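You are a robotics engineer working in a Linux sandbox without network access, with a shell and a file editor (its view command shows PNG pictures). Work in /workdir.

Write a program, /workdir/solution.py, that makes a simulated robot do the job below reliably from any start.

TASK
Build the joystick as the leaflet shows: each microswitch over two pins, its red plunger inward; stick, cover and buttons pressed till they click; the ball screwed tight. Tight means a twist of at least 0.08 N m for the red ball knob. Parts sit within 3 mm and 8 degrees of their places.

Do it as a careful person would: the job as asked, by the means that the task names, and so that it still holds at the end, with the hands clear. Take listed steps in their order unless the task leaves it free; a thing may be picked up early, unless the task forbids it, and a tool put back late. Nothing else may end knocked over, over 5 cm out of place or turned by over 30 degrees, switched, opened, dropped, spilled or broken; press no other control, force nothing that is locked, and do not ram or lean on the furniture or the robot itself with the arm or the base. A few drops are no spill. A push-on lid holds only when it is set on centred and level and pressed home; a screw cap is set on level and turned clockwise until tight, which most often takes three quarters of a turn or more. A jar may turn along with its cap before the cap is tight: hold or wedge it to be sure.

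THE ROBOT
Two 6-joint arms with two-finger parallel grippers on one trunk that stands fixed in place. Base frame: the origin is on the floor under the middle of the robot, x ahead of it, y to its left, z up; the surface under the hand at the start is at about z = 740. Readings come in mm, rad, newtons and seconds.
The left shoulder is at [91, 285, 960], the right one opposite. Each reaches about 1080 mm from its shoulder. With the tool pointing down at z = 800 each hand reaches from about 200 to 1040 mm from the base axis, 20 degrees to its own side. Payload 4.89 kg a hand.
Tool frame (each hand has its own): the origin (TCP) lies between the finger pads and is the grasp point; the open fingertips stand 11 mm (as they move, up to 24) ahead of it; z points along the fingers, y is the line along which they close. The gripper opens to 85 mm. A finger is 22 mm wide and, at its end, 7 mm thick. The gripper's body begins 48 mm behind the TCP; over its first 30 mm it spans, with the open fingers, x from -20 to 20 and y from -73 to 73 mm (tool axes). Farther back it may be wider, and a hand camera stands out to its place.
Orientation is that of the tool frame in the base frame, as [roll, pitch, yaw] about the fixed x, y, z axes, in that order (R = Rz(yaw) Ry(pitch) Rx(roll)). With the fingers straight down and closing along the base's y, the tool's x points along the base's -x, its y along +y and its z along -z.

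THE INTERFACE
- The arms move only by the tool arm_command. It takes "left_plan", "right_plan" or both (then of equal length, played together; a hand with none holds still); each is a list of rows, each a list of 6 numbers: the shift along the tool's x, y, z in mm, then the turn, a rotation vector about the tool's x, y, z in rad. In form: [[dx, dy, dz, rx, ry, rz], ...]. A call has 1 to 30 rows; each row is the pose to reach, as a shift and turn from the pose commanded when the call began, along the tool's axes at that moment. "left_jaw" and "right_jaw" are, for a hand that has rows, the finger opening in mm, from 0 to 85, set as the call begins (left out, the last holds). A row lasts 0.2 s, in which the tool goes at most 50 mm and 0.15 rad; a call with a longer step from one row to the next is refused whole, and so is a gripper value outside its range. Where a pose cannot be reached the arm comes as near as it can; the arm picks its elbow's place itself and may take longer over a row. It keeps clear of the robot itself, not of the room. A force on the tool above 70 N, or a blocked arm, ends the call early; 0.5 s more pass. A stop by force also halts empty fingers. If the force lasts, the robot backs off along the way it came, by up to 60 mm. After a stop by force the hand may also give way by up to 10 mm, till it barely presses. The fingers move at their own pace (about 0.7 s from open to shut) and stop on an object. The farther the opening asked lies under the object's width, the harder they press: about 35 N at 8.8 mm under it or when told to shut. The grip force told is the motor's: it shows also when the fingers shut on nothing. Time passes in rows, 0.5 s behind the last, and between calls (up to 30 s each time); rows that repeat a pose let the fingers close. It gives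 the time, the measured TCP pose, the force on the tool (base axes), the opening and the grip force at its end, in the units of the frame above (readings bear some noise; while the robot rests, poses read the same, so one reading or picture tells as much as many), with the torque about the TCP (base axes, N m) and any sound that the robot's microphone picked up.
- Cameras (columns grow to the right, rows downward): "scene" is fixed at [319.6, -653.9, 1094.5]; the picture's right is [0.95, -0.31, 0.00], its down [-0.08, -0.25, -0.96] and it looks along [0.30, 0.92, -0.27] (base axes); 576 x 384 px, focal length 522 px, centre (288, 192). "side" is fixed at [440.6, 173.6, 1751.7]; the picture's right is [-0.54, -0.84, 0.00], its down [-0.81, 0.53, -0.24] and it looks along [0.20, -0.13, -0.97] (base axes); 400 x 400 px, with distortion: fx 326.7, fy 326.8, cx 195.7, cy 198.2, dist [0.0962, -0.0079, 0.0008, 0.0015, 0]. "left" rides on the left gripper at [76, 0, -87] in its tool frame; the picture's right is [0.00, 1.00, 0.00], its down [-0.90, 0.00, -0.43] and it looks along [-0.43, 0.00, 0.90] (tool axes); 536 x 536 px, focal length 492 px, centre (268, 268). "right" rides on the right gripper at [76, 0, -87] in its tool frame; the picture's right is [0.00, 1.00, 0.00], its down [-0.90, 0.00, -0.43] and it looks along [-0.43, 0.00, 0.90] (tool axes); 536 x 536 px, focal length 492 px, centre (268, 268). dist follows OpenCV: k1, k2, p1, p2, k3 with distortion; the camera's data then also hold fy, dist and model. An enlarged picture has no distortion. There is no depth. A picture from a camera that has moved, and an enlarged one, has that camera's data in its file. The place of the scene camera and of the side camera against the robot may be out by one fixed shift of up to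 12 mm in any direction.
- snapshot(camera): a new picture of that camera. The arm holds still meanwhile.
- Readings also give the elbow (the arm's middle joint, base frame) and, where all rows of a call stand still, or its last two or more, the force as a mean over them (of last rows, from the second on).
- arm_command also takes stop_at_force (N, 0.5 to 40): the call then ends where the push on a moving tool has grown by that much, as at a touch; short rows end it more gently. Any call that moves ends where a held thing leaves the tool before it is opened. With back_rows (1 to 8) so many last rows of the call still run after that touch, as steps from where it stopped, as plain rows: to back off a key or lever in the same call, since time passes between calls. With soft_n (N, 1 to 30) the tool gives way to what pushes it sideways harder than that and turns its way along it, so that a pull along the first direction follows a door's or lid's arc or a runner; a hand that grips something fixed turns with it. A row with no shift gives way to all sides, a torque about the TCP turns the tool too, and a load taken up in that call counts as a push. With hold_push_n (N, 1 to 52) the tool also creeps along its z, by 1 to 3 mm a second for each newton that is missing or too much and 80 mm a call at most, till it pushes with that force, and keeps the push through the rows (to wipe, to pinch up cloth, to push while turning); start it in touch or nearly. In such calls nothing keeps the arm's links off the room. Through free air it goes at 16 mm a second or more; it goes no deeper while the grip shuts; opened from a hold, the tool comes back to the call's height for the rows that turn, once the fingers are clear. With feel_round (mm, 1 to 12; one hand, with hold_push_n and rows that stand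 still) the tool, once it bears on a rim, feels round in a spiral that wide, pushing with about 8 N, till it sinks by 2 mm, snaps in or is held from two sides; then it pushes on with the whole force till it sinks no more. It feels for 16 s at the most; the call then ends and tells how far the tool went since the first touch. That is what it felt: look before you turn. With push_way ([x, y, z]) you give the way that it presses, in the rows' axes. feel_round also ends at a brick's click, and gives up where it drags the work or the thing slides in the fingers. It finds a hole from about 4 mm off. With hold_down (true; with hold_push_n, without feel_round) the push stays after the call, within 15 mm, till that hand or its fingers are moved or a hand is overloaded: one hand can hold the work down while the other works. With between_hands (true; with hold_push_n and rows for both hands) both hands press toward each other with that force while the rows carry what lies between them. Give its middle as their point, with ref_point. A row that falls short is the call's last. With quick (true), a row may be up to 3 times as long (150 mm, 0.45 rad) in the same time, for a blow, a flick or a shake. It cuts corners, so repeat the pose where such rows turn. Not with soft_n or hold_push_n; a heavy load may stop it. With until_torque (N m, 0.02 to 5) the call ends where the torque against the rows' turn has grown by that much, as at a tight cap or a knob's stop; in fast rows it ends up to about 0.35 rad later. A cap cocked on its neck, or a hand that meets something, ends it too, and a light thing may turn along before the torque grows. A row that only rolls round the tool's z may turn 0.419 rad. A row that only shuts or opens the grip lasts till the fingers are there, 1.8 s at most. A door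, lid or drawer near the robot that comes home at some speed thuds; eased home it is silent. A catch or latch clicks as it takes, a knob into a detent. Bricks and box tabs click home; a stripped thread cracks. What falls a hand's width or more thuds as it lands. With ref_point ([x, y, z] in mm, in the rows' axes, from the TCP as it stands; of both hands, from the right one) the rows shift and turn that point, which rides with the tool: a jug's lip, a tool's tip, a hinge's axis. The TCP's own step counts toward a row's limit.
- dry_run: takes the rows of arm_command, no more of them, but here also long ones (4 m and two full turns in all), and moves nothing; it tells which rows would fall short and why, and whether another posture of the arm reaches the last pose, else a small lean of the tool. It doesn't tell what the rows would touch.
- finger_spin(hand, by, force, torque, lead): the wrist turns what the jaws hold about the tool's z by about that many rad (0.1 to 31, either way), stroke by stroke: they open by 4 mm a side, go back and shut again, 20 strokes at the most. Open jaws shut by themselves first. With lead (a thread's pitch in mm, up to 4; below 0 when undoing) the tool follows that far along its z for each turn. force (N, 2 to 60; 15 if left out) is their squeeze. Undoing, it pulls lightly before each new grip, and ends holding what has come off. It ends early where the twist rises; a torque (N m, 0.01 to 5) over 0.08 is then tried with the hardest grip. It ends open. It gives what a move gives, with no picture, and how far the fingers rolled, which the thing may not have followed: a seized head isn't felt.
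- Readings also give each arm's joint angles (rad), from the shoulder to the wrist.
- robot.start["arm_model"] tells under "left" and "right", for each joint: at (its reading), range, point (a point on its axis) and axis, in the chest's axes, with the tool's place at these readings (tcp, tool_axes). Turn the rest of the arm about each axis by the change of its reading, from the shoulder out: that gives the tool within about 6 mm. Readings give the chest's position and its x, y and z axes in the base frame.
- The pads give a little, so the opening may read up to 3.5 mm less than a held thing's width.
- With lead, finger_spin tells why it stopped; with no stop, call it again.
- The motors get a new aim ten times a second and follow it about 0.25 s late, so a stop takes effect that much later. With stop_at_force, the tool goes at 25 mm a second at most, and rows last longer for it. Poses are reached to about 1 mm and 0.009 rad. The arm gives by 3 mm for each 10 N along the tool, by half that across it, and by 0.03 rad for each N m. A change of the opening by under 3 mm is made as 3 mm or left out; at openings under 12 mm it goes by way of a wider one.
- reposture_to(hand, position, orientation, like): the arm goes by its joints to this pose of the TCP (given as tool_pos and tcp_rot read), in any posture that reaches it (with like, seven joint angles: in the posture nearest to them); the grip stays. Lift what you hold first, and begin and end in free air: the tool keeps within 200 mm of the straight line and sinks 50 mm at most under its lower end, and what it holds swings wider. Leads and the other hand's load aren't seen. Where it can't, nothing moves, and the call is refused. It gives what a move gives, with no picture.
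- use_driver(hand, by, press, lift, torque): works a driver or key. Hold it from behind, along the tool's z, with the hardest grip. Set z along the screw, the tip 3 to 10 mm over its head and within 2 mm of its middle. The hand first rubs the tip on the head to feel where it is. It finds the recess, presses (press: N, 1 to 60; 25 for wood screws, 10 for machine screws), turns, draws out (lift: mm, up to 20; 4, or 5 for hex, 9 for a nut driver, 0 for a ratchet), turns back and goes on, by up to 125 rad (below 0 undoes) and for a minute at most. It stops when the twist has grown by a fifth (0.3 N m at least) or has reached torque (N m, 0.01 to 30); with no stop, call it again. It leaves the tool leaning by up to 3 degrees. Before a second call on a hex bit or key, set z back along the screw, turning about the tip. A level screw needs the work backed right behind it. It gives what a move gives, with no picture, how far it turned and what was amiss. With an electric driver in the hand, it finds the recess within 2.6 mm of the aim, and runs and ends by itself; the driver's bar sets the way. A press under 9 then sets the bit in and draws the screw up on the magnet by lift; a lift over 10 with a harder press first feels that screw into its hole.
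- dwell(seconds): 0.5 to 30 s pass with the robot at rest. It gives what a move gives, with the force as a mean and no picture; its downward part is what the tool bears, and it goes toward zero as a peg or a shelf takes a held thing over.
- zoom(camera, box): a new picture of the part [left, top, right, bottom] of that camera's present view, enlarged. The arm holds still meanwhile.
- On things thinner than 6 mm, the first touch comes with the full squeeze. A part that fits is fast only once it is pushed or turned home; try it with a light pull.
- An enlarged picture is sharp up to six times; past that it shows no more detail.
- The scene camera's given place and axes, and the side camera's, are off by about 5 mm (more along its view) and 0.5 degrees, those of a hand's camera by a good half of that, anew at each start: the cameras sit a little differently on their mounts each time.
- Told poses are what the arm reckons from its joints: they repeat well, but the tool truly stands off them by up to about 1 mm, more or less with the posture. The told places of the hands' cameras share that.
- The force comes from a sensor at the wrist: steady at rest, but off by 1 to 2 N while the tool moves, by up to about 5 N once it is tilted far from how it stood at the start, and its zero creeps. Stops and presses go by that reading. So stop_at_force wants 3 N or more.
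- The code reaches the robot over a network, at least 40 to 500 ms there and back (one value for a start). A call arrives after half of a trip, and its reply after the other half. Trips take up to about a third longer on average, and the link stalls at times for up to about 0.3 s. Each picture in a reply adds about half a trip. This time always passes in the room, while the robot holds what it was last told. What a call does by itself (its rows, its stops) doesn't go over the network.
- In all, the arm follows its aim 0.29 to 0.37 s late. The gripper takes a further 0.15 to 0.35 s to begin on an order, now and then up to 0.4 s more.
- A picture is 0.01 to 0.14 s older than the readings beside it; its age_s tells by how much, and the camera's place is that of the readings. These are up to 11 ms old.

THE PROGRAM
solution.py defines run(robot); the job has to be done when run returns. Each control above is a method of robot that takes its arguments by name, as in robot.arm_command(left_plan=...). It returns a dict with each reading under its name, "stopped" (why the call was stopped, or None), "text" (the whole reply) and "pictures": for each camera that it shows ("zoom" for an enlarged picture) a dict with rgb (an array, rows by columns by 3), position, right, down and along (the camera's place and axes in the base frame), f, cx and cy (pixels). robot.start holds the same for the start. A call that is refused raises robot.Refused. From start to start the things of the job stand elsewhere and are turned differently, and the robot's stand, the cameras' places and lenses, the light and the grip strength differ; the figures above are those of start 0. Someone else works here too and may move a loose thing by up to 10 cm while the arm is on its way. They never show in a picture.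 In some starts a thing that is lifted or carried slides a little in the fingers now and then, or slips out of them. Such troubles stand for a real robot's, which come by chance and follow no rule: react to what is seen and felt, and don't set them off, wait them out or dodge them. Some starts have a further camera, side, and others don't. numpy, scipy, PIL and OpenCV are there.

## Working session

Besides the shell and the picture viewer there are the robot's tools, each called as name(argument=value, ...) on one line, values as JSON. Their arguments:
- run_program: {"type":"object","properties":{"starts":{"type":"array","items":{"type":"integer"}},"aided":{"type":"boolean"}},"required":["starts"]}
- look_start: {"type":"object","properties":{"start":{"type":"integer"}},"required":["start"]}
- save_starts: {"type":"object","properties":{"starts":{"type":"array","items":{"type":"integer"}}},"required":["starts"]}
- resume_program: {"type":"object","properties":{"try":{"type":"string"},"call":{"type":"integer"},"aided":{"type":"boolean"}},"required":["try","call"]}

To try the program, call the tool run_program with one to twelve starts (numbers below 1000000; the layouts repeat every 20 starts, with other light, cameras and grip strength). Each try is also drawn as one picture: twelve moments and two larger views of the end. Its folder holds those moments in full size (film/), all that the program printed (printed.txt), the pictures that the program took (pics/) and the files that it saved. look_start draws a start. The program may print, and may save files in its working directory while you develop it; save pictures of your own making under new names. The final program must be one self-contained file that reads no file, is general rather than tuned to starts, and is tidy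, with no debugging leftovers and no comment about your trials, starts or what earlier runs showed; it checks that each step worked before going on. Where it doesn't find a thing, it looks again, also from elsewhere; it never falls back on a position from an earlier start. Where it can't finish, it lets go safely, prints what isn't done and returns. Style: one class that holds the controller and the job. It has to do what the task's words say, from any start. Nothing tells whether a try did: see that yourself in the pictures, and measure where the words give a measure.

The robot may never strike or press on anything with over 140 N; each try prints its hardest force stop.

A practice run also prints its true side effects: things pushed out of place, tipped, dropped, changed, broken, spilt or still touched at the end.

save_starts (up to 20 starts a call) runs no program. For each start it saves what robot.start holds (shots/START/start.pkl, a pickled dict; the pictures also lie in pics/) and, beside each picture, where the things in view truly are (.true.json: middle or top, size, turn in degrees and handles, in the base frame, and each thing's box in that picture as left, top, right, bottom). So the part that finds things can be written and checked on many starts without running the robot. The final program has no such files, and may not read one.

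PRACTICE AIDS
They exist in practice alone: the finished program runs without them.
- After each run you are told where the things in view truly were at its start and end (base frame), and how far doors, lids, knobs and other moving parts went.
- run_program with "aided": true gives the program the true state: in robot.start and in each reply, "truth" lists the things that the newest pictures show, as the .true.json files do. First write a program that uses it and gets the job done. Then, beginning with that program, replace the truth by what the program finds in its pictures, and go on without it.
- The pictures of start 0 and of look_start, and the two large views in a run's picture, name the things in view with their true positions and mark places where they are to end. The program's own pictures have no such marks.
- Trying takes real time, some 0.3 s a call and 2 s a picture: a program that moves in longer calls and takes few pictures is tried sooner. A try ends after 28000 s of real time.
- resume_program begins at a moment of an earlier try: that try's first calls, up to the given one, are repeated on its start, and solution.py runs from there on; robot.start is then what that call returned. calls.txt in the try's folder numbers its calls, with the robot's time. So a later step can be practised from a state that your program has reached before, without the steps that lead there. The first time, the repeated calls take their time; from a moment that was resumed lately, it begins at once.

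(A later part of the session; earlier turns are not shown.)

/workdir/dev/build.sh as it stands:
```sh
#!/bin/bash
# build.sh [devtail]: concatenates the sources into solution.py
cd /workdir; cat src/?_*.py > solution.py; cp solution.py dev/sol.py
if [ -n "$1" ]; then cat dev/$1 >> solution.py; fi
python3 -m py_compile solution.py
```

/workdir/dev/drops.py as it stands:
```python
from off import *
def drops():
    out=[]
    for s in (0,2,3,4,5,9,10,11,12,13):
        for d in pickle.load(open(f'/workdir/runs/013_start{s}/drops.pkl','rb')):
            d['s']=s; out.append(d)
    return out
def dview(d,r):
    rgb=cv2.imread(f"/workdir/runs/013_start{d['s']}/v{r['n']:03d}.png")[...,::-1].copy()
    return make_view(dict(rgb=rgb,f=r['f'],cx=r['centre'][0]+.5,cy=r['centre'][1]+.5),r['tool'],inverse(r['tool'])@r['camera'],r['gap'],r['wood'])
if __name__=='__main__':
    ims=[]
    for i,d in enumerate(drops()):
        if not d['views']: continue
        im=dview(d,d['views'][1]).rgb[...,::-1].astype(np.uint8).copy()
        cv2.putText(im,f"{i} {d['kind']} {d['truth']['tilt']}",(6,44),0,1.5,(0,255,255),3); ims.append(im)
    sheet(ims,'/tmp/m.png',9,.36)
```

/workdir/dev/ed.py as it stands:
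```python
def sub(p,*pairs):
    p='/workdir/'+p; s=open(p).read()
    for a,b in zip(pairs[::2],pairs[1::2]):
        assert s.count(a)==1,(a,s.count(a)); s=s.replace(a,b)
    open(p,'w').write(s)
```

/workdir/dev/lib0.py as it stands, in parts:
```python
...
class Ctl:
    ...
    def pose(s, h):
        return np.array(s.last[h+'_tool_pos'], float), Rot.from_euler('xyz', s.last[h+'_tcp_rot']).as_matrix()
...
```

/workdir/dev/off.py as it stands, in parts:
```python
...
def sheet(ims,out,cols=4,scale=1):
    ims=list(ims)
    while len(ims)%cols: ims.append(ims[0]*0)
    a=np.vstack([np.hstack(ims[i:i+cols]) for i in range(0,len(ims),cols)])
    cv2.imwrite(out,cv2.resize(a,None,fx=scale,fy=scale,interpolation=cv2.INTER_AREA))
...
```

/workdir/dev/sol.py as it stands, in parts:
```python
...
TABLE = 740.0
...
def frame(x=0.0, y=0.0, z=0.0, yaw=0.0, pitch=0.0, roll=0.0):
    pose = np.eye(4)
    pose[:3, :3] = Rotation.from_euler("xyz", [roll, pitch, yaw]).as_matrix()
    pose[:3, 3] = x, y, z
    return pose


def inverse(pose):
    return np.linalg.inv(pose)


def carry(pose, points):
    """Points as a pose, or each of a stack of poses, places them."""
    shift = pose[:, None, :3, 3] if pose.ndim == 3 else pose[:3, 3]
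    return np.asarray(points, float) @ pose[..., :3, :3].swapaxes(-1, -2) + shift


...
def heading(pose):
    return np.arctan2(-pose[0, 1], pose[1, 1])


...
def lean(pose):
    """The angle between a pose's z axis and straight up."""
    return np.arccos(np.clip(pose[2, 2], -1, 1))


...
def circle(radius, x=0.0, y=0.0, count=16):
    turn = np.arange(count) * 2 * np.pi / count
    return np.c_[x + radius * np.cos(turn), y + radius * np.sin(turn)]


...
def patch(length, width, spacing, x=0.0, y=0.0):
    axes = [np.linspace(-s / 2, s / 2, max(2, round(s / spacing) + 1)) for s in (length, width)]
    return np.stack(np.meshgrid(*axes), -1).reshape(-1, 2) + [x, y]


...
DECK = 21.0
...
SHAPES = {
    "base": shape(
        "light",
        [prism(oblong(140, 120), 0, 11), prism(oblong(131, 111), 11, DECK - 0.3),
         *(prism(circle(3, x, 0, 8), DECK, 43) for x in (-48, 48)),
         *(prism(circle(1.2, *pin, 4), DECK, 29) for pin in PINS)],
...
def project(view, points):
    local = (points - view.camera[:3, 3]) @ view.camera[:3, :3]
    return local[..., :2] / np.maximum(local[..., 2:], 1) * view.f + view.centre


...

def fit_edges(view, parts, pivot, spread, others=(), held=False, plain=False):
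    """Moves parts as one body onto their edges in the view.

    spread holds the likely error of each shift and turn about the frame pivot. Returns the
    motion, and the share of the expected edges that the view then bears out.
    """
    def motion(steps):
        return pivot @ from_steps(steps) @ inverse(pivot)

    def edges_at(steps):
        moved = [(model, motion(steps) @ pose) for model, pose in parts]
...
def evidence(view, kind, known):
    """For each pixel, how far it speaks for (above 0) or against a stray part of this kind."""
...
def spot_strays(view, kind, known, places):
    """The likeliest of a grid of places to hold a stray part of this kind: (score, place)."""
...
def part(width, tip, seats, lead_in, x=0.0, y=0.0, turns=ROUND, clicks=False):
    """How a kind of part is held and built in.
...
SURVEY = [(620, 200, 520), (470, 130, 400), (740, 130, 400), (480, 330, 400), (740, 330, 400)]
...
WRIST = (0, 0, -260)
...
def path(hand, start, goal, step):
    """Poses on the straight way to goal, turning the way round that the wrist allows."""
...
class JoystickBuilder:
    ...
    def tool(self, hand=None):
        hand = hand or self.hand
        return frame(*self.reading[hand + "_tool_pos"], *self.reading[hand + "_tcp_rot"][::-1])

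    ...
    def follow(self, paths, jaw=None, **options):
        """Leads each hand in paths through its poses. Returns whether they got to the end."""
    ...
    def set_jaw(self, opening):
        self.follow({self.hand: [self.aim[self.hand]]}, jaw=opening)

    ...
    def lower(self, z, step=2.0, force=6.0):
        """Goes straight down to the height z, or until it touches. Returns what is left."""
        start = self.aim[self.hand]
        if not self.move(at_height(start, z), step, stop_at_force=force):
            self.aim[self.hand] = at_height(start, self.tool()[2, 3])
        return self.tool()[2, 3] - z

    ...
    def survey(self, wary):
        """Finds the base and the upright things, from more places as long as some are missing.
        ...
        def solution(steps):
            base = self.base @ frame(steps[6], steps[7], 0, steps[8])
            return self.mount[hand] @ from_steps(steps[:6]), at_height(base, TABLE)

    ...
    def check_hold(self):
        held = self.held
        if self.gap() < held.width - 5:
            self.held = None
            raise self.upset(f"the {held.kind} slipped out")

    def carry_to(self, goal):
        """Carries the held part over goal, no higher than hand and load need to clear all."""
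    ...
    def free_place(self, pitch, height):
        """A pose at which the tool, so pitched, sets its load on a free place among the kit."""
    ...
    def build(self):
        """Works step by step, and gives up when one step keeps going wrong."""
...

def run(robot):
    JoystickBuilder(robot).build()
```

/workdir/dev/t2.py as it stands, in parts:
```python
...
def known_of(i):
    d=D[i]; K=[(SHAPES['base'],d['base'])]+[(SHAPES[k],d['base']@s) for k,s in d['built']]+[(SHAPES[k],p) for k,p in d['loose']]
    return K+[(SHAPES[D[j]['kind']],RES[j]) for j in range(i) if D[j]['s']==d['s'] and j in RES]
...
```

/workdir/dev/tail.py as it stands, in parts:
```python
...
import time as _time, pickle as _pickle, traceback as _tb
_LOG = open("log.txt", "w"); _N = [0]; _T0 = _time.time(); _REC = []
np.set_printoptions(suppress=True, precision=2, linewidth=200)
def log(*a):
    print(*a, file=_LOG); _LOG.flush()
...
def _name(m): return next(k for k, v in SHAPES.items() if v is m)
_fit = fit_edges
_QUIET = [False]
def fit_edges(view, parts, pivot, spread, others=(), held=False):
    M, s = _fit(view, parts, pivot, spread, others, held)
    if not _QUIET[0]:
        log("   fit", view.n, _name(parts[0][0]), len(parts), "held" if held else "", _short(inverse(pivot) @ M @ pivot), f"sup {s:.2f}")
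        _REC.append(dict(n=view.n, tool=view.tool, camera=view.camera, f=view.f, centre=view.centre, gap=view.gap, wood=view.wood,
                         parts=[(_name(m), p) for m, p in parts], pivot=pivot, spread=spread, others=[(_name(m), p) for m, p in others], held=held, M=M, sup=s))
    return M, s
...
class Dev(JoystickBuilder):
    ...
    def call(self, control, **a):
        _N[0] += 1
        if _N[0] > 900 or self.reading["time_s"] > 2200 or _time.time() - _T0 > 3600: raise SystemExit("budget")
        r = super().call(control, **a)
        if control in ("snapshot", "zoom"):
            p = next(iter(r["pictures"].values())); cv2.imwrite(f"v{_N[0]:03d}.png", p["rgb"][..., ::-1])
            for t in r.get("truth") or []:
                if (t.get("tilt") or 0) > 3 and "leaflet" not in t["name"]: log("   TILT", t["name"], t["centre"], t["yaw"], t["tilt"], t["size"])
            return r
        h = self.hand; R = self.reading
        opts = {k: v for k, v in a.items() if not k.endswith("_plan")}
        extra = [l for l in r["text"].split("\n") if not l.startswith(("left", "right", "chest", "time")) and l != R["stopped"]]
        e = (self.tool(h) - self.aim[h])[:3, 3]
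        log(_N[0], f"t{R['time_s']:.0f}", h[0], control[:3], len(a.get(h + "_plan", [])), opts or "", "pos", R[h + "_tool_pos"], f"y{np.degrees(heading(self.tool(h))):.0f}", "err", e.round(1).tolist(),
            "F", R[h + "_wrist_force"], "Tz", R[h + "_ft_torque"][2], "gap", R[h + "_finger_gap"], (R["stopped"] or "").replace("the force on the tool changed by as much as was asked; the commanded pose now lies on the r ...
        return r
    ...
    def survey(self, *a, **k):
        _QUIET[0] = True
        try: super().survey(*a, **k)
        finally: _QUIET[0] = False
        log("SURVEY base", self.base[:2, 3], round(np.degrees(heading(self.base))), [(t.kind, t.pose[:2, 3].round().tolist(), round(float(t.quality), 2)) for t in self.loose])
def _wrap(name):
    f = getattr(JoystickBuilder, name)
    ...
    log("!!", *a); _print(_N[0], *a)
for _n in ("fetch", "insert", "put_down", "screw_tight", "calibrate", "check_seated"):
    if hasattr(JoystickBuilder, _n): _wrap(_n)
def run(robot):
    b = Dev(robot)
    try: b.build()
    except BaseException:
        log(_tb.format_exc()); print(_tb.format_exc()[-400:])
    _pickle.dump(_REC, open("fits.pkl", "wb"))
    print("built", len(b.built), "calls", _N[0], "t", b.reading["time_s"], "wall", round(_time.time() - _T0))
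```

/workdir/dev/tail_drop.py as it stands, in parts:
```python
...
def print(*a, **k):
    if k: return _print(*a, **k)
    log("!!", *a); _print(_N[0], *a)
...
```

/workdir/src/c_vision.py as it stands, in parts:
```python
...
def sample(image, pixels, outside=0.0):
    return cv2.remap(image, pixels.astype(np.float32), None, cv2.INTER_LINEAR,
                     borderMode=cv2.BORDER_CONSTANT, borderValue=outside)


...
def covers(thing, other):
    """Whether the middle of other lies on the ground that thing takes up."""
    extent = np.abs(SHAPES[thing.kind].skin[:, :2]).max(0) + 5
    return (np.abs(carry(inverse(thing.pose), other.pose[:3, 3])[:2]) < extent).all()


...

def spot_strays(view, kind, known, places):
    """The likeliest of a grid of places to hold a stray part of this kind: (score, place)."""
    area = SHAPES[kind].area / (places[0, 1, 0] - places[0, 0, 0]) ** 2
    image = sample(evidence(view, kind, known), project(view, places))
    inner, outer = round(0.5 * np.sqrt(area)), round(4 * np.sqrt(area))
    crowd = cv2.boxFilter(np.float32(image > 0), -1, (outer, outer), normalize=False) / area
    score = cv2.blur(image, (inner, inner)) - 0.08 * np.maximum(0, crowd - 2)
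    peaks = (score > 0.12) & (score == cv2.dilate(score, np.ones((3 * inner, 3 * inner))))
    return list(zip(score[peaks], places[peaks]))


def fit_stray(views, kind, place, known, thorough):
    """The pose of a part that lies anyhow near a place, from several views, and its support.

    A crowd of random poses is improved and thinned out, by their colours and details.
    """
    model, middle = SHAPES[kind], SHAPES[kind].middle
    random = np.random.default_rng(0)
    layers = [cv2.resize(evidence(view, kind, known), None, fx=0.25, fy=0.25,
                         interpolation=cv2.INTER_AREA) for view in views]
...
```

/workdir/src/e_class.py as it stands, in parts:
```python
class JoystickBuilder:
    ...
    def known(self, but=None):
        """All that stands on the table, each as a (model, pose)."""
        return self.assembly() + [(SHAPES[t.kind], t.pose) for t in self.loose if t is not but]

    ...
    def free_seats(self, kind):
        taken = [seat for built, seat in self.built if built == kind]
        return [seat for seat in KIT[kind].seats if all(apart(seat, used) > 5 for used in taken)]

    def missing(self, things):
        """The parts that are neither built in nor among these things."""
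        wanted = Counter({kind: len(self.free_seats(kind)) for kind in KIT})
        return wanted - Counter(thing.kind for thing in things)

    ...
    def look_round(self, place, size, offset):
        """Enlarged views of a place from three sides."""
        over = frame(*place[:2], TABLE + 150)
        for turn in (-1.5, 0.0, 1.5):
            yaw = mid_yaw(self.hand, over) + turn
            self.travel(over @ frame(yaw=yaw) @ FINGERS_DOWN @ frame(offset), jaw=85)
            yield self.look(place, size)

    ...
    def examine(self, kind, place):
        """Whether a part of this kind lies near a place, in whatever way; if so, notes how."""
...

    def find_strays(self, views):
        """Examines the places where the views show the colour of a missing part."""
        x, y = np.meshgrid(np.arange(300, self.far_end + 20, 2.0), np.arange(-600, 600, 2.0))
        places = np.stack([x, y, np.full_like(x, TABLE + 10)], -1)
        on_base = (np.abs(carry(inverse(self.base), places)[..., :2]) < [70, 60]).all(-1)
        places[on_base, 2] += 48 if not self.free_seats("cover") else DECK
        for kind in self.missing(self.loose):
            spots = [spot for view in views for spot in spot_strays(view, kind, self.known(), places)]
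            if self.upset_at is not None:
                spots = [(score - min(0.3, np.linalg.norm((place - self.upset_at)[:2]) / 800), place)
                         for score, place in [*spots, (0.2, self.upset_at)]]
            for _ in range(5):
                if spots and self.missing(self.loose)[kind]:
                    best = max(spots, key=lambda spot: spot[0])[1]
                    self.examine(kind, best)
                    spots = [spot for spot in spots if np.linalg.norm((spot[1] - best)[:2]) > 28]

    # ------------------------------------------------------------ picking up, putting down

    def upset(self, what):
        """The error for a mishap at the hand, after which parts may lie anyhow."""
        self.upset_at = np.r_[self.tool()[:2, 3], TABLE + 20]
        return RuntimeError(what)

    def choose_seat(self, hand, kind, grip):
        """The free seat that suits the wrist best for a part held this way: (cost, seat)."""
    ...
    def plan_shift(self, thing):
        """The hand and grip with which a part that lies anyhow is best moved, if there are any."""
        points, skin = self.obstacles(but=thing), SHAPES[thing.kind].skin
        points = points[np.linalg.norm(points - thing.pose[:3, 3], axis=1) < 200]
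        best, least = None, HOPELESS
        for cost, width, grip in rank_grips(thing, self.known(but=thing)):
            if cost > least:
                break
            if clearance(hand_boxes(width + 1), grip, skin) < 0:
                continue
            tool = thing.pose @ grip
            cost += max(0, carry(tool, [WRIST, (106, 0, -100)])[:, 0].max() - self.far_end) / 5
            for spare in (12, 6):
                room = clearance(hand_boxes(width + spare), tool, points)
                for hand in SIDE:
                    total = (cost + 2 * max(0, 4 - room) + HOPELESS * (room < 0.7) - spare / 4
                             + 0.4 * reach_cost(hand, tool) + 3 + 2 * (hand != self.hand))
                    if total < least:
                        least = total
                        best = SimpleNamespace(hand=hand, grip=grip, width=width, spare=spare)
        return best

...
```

```bash
cd /workdir/dev && cat > t6.py <<'EOF'
from t2 import *
out=[]
for i,d in enumerate(D):
    v=dview(d,d['wide']); K=known_of(i); k=d['kind']; c=np.array(d['truth']['centre'],float)
    if c[2]<735: continue
    u=project(v,c); vis=(abs(u-268)<258).all() and v.hidden[int(u[1]),int(u[0])]==0
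    x,y=np.meshgrid(np.arange(300,d['base'][0,3]+200,2.),np.arange(-600,600,2.)); pl=np.stack([x,y,np.full_like(x,750)],-1)
    on=(np.abs(carry(inverse(d['base']),pl)[...,:2])<[70,60]).all(-1); pl[on,2]+=48 if any(b[0]=='cover' for b in d['built']) else 21
    S=sorted(spot_strays(v,k,K,pl),key=lambda s:-s[0]); e=[np.linalg.norm((p-c)[:2]) for s,p in S]
    r=next((j for j,a in enumerate(e) if a<(35 if k in('stick','plate','cover') else 25)),None)
    out.append(f"{i}{k[:3]} "+('unseen' if not vis else f"MISS n{len(S)}" if r is None else f"r{r}/{len(S)} s{S[r][0]:.2f} e{e[r]:.0f}")+(f" f{[s for j,(s,p) in enumerate(S) if j!=r][0]:.2f}" if len(S)>(r is not None) else ''))
print(' | '.join(out))
EOF
OMP_NUM_THREADS=1 python3 t6.py
```

```text
0but r0/1 s0.50 e13 | 1but r0/1 s0.50 e6 | 2was r0/7 s0.47 e16 f0.47 | 3bal r0/12 s0.50 e4 f0.50 | 4swi r15/203 s0.50 e4 f0.50 | 5swi r0/221 s0.49 e12 f0.47 | 6sti r65/72 s0.54 e31 f0.70 | 7pla r0/19 s0.50 e29 f0.50 | 8cov MISS n1 f0.38 | 9but r0/19 s0.50 e8 f0.50 | 10but r0/32 s0.50 e8 f0.50 | 11was r0/6 s0.48 e12 f0.35 | 12bal r0/7 s0.50 e6 f0.50 | 13was unseen f0.50 | 14sti r0/10 s0.58 e26 f0.56 | 15pla r0/58 s0.50 e28 f0.50 | 16cov MISS n1 f0.44 | 17was r1/19 s0.49 e12 f0.49 | 19but r4/57 s0.48 e24 f0.48 | 20but r0/33 s0.50 e7 f0.50 | 21was r0/12 s0.49 e13 f0.46 | 22bal r0/16 s0.50 e4 f0.50 | 23but r0/3 s0.50 e7 f0.50 | 24but r0/2 s0.50 e4 f0.21 | 25was r3/10 s0.41 e13 f0.45 | 26bal unseen f0.28 | 27but unseen | 28but unseen | 29was r0/4 s0.37 e16 f0.29 | 30bal r0/3 s0.50 e6 f0.26 | 31but unseen | 32but unseen | 33was r3/27 s0.50 e10 f0.50 | 34bal r0/1 s0.50 e5 | 35sti unseen f0.58 | 36pla r0/40 s0.50 e28 f0.50 | 37cov MISS n3 f0.39 | 38but MISS n0 | 39but r0/2 s0.50 e5 f0.50 | 40was r0/12 s0.50 e13 f0.44 | 42swi r1/65 s0.48 e14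 f0.48 | 43sti MISS n37 f0.70 | 44pla r0/2 s0.47 e34 f0.44 | 45cov unseen f0.50 | 46but r0/2 s0.50 e9 f0.50 | 47but MISS n0 | 48was r0/16 s0.50 e7 f0.50
```

```bash
cd /workdir/dev && cat >> t6.py <<'EOF'
    
ims=[]
for i in map(int,sys.argv[1:]):
    d=D[i]; v=dview(d,d['wide']); K=known_of(i); k=d['kind']; c=np.array(d['truth']['centre'],float)
    x,y=np.meshgrid(np.arange(300,d['base'][0,3]+200,2.),np.arange(-600,600,2.)); pl=np.stack([x,y,np.full_like(x,750)],-1)
    on=(np.abs(carry(inverse(d['base']),pl)[...,:2])<[70,60]).all(-1); pl[on,2]+=48 if any(b[0]=='cover' for b in d['built']) else 21
    e=evidence(v,k,K); im=(v.rgb[...,::-1]*.75).astype(np.uint8).copy(); im[...,1]=np.clip(im[...,1]+200*np.maximum(e,0),0,255)
    for s,p in spot_strays(v,k,K,pl): cv2.circle(im,tuple(project(v,p).astype(int).tolist()),int(4+s*12),(0,0,255),2)
    cv2.drawMarker(im,tuple(project(v,c).astype(int).tolist()),(255,0,255),0,30,2); cv2.putText(im,f'{i}{k}',(6,34),0,1.2,(0,255,255),3); ims.append(im)
if ims: sheet(ims,'/tmp/m.png',4,.65)
EOF
OMP_NUM_THREADS=1 python3 t6.py 4 6 43 8 37 38 19 33 >/dev/null
```

```text
(no output)
```

View /tmp/m.png

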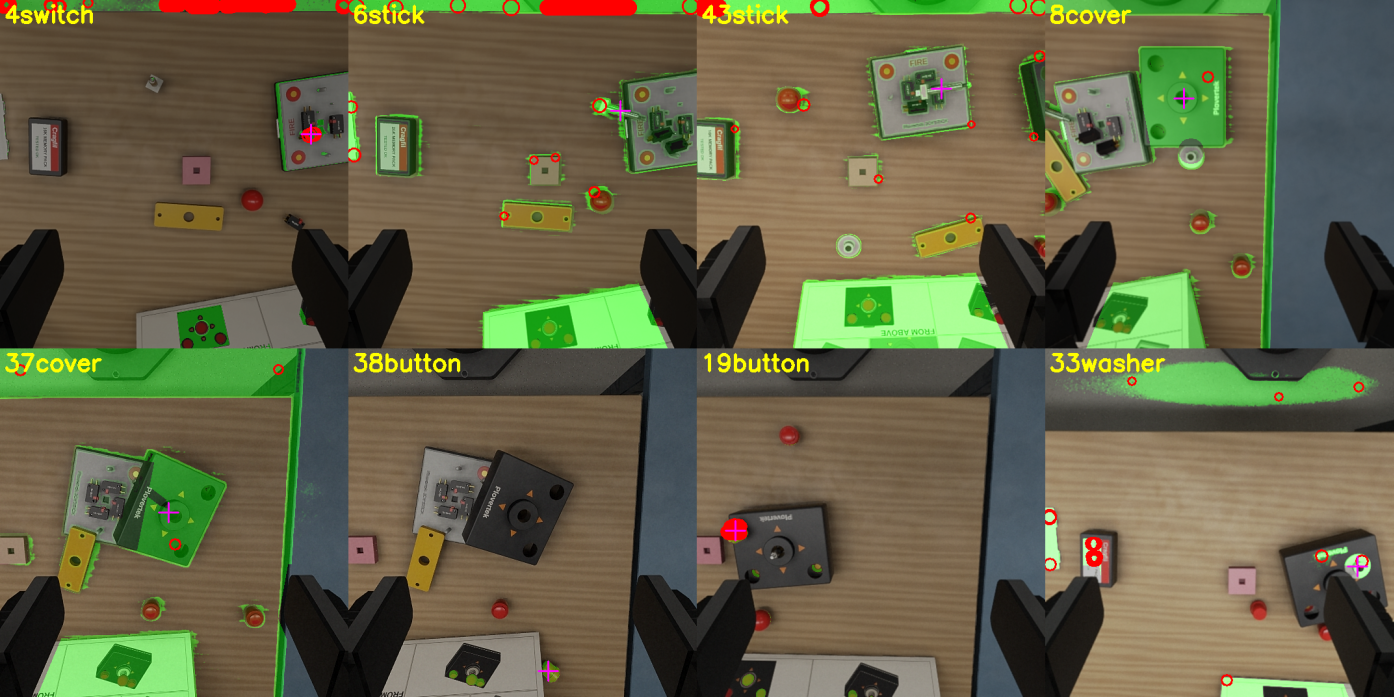

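```bash
cd /workdir/dev && python3 - <<'EOF'
from ed import sub
p='/workdir/src/c_vision.py'; s=open(p).read()
a=s.index('def spot_strays'); b=s.index('def fit_stray')
s=s[:a]+'''def spot_strays(view, kind, known, places):
    """The likeliest of a grid of places to hold a stray part of this kind: (score, place)."""
    model = SHAPES[kind]
    size = np.sqrt(model.area) / (places[0, 1, 0] - places[0, 0, 0])
    places = places + [0, 0, min(model.height / 2, model.radius)]
    image = sample(evidence(view, kind, known), project(view, places))
    blob = cv2.GaussianBlur(image, (0, 0), 0.3 * size)
    alike, shown = (cv2.blur(np.float32(mask), (round(4 * size),) * 2)
                    for mask in (image > 0, image != 0))
    score = blob - np.maximum(0, alike / (shown + 0.01) - 0.2)
    peaks = (score > 0.08) & (blob == cv2.dilate(blob, np.ones((round(size),) * 2)))
    return list(zip(score[peaks], places[peaks]))


'''+s[b:]
open(p,'w').write(s)
p='/workdir/src/e_class.py'; s=open(p).read()
a=s.index('    def find_strays'); b=s.index('    # ------------------------------------------------------------ picking up')
s=s[:a]+'''    def doubt(self, place):
        """What speaks against a stray part at this place."""
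        spot = SimpleNamespace(pose=frame(*place))
        way = 0 if self.upset_at is None else np.linalg.norm((place - self.upset_at)[:2])
        return (min(0.2, way / 1000) + 0.1 * (place[0] > self.far_end)
                + 0.2 * any(covers(thing, spot) for thing in self.loose))

    def find_strays(self, views):
        """Examines the places where the views show the colour of a missing part."""
        x, y = np.meshgrid(np.arange(280, self.far_end + 90, 2.0), np.arange(-600, 600, 2.0))
        places = np.stack([x, y, np.full_like(x, TABLE)], -1)
        on_base = (np.abs(carry(inverse(self.base), places)[..., :2]) < [70, 60]).all(-1)
        places[on_base, 2] += DECK if self.free_seats("cover") else 47.5
        for kind in self.missing(self.loose):
            spots = [] if self.upset_at is None else [(0.15, self.upset_at)]
            for view in views:
                spots += spot_strays(view, kind, self.known(), places)
            tried = []
            for _, place in sorted(spots, key=lambda spot: self.doubt(spot[1]) - spot[0]):
                fresh = all(np.linalg.norm((place - old)[:2]) > 28 for old in tried)
                if fresh and len(tried) < 6 and self.missing(self.loose)[kind]:
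                    self.examine(kind, place)
                    tried.append(place)

'''+s[b:]
open(p,'w').write(s)
sub('src/e_class.py','''        over = frame(*place[:2], TABLE + 150)
''','''        over = frame(min(place[0], self.far_end - 20), place[1], TABLE + 150)
''','''        points = points[np.linalg.norm(points - thing.pose[:3, 3], axis=1) < 200]
''','''        points = points[np.linalg.norm(points - thing.pose[:3, 3], axis=1) < 200]
        # The leaflet may stand anywhere beyond the kit, leaning back.
        across, up = patch(400, 260, 20, thing.pose[1, 3], 130).T
        foot = max(self.far_end, carry(thing.pose, skin)[:, 0].max() + 10)
        points = np.r_[points, np.c_[foot + 0.35 * up, across, TABLE + up]]
''','''            cost += max(0, carry(tool, [WRIST, (106, 0, -100)])[:, 0].max() - self.far_end) / 5
''','')
s=open('t6.py').read().replace('750)','740)').replace('+200,2.','+270,2.'); open('t6.py','w').write(s)
EOF
./build.sh; OMP_NUM_THREADS=1 python3 t6.py
```

```text
0but r0/1 s0.27 e5 | 1but r0/1 s0.29 e2 | 2was r0/3 s0.33 e13 f0.31 | 3bal r0/1 s0.35 e2 | 4swi r0/11 s0.29 e7 f0.24 | 5swi r0/5 s0.41 e7 f0.24 | 6sti r0/10 s0.39 e23 f0.37 | 7pla r0/2 s0.26 e23 f0.25 | 8cov r0/1 s0.33 e5 | 9but r0/1 s0.25 e1 | 10but r0/1 s0.30 e1 | 11was r1/5 s0.28 e8 f0.42 | 12bal r0/1 s0.36 e1 | 13was unseen f0.44 | 14sti r1/58 s0.26 e14 f0.41 | 15pla r0/2 s0.25 e28 f0.24 | 16cov r1/2 s0.25 e17 f0.26 | 17was r2/6 s0.27 e6 f0.42 | 19but r0/1 s0.42 e9 | 20but r0/1 s0.36 e5 | 21was r3/7 s0.28 e6 f0.44 | 22bal r0/1 s0.37 e2 | 23but r0/1 s0.27 e1 | 24but r0/1 s0.16 e1 | 25was r2/7 s0.21 e6 f0.43 | 26bal unseen | 27but unseen f0.15 | 28but unseen f0.14 | 29was r2/3 s0.17 e9 f0.32 | 30bal r0/1 s0.33 e0 | 31but unseen | 32but unseen | 33was r1/9 s0.34 e7 f0.44 | 34bal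 r0/1 s0.32 e1 | 35sti unseen f0.35 | 36pla r0/2 s0.27 e21 f0.25 | 37cov r1/2 s0.23 e6 f0.27 | 38but MISS n0 | 39but r0/1 s0.28 e3 | 40was r4/6 s0.26 e7 f0.44 | 42swi r0/6 s0.25 e4 f0.23 | 43sti MISS n8 f0.37 | 44pla r0/2 s0.26 e28 f0.26 | 45cov unseen | 46but r0/1 s0.30 e1 | 47but r0/1 s0.34 e1 | 48was r1/2 s0.32 e4 f0.33
```

```bash
cd /workdir/dev && python3 - <<'EOF'
from ed import sub
sub('dev/tail.py','''def fit_edges(view, parts, pivot, spread, others=(), held=False):
    M, s = _fit(view, parts, pivot, spread, others, held)
    if not _QUIET[0]:''','''def fit_edges(view, parts, pivot, spread, others=(), held=False, plain=False):
    M, s = _fit(view, parts, pivot, spread, others, held, plain)
    if not _QUIET[0] and not plain:''','''_N[0] > 900 or self.reading["time_s"] > 2200 or _time.time() - _T0 > 3600''','''_N[0] > 1300 or self.reading["time_s"] > 4500 or _time.time() - _T0 > 4200''',
'''            for t in r.get("truth") or []:
                if (t.get("tilt") or 0) > 3 and "leaflet" not in t["name"]: log("   TILT", t["name"], t["centre"], t["yaw"], t["tilt"], t["size"])
''','''            for t in r.get("truth") or []:
                key = (t["name"], tuple(t["centre"]), t.get("tilt"))
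                if (t.get("tilt") or 0) > 3 and "leaflet" not in t["name"] and key not in _SEEN: _SEEN.add(key); log("   TILT", t["name"], t["centre"], t["tilt"])
''','''_REC = []
''','''_REC = []; _SEEN = set(); _STRAY = []
''','''f"y{np.degrees(heading(self.tool(h))):.0f}",''','''f"y{np.degrees(heading(self.tool(h))):.0f}", f"tilt{180 - np.degrees(lean(self.tool(h))):.0f}",''',
'''        try: super().survey(*a, **k)''','''        try: views = super().survey(*a, **k)''',
'''round(float(t.quality), 2)) for t in self.loose])
''','''round(float(t.quality), 2)) for t in self.loose], "views", len(views), "missing", dict(self.missing(self.loose)))
        return views
    def plan_shift(self, thing):
        p = super().plan_shift(thing)
        log("PLAN", thing.kind, f"lean {np.degrees(lean(thing.pose)):.0f}", p and (p.hand, p.width, p.spare, f"tilt {180 - np.degrees(lean(thing.pose @ p.grip)):.0f}"))
        return p
    def let_go(self, *a):
        if not a: log("RELEASE", self.held.kind, f"lean {np.degrees(lean(self.tool() @ self.held.pose)):.0f} tool {180 - np.degrees(lean(self.tool())):.0f}", self.tool()[:3, 3].round())
        return super().let_go(*a)
_fs = fit_stray
def fit_stray(views, kind, place, known, thorough):
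    P, s = _fs(views, kind, place, known, thorough)
    log("STRAY", views[0].n, kind, np.round(place), "thorough" * thorough, "->", carry(P, [0, 0, SHAPES[kind].height / 2]).round(1), f"lean {np.degrees(lean(P)):.0f} sup {s:.2f}")
    _STRAY.append(dict(views=[dict(n=v.n, tool=v.tool, camera=v.camera, f=v.f, centre=v.centre, gap=v.gap, wood=v.wood) for v in views], kind=kind, place=place, known=[(_name(m), p) for m, p in known], P=P, sup=s))
    return P, s
''','''    _pickle.dump(_REC, open("fits.pkl", "wb"))
''','''    _pickle.dump(_REC, open("fits.pkl", "wb")); _pickle.dump(_STRAY, open("strays.pkl", "wb"))
''','''    b = Dev(robot)''','''    b = _CLASS[0](robot)''','''def run(robot):''','''_CLASS = [Dev]
def run(robot):''','''"insert", "put_down", "screw_tight", "calibrate", "check_seated"''','''"insert", "put_down", "screw_tight", "calibrate", "check_seated", "shift"''')
open('/workdir/dev/inject.py','w').write('''
class Inject(Dev):
    """Lets parts fall on purpose, to exercise the recovery."""
    def __init__(self, robot):
        super().__init__(robot)
        self.rng = np.random.default_rng(int(abs(robot.start["left_tool_pos"][0] * 10 + robot.start["right_tool_pos"][1] * 10)) + SALT)
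        self.todo = set(self.rng.choice(POOL, COUNT, replace=False).tolist()); self.arm = False
    def hover(self, seat):
        n = len(self.built)
        if n not in self.todo: return super().hover(seat)
        self.todo.remove(n); w = self.held.width; kind = self.held.kind
        if kind not in ("plate", "cover") and self.rng.random() < TOSS:
            pitch = self.rng.uniform(1.0, 1.25); goal = self.free_place(pitch, 50.0); self.carry_to(goal)
            self.lower(TABLE + self.rng.uniform(35, 60), 4.0); self.set_jaw(w + 14); log("INJECT toss", kind)
            self.move(self.aim[self.hand] @ frame(z=-40)); self.set_jaw(w - 10); self.check_hold()
        self.arm = True
        return super().hover(seat)
    def move(self, goal, step=40.0, rest=0, **options):
        if not (self.arm and rest == 2 and self.held): return super().move(goal, step, rest, **options)
        self.arm = False; w = self.held.width
        poses = path(self.hand, self.aim[self.hand], goal, step); k = int(self.rng.integers(len(poses))) if self.rng.random() < 0.6 else len(poses) - 1
        if k > 2: self.follow({self.hand: poses[:k - 2]})
        self.follow({self.hand: poses[max(0, k - 2):k + 1]}, jaw=w + 8); log("INJECT slip", self.held.kind, k, len(poses))
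        self.set_jaw(w - 10)
        return False
_CLASS[0] = Inject
''')
open('/workdir/dev/build.sh','w').write('''#!/bin/bash
# build.sh [tail.py ["SALT=..;POOL=..;COUNT=..;TOSS=.."]]: concatenates the sources into solution.py
cd /workdir; cat src/?_*.py > solution.py; cp solution.py dev/sol.py
if [ -n "$1" ]; then cat dev/$1 >> solution.py; fi
if [ -n "$2" ]; then echo "$2" >> solution.py; cat dev/inject.py >> solution.py; fi
python3 -m py_compile solution.py
''')
open('/workdir/dev/ev.sh','w').write('''#!/bin/bash
# ev.sh run [starts]: the events of a run
r=$1; shift; S=${@:-$(ls -d /workdir/runs/${r}_start* | sed 's/.*start//')}
for s in $S; do echo "== $s"; grep -E "^(INJECT|STRAY|PLAN|RELEASE|!!|   TILT|SURVEY|Traceback|[A-Za-z]*Error|SystemExit)" /workdir/runs/${r}_start$s/log.txt | sed -E 's/SURVEY.*views/SURVEY/; s/Mishap: //; s/  +/ /g; s/\\. / /g; s/\\.\\]/]/g' | tr -d "'" | cut -c1-130 | head -${N:-60}; done
''')
EOF
chmod +x ev.sh; export OMP_NUM_THREADS=1; ./build.sh && DROP=1 timeout 300 python3 mock.py 0 5 | tail -3 && ./build.sh tail.py "SALT=0;POOL=range(11);COUNT=3;TOSS=0.45"
```

```text
Mishap: the ball slipped out.
   take ball left lean 90 w 34.0 tilt 25 -> tilt 64 lean 1 drop 0 [684. 234.] head 107
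5 11 428 11.0
```

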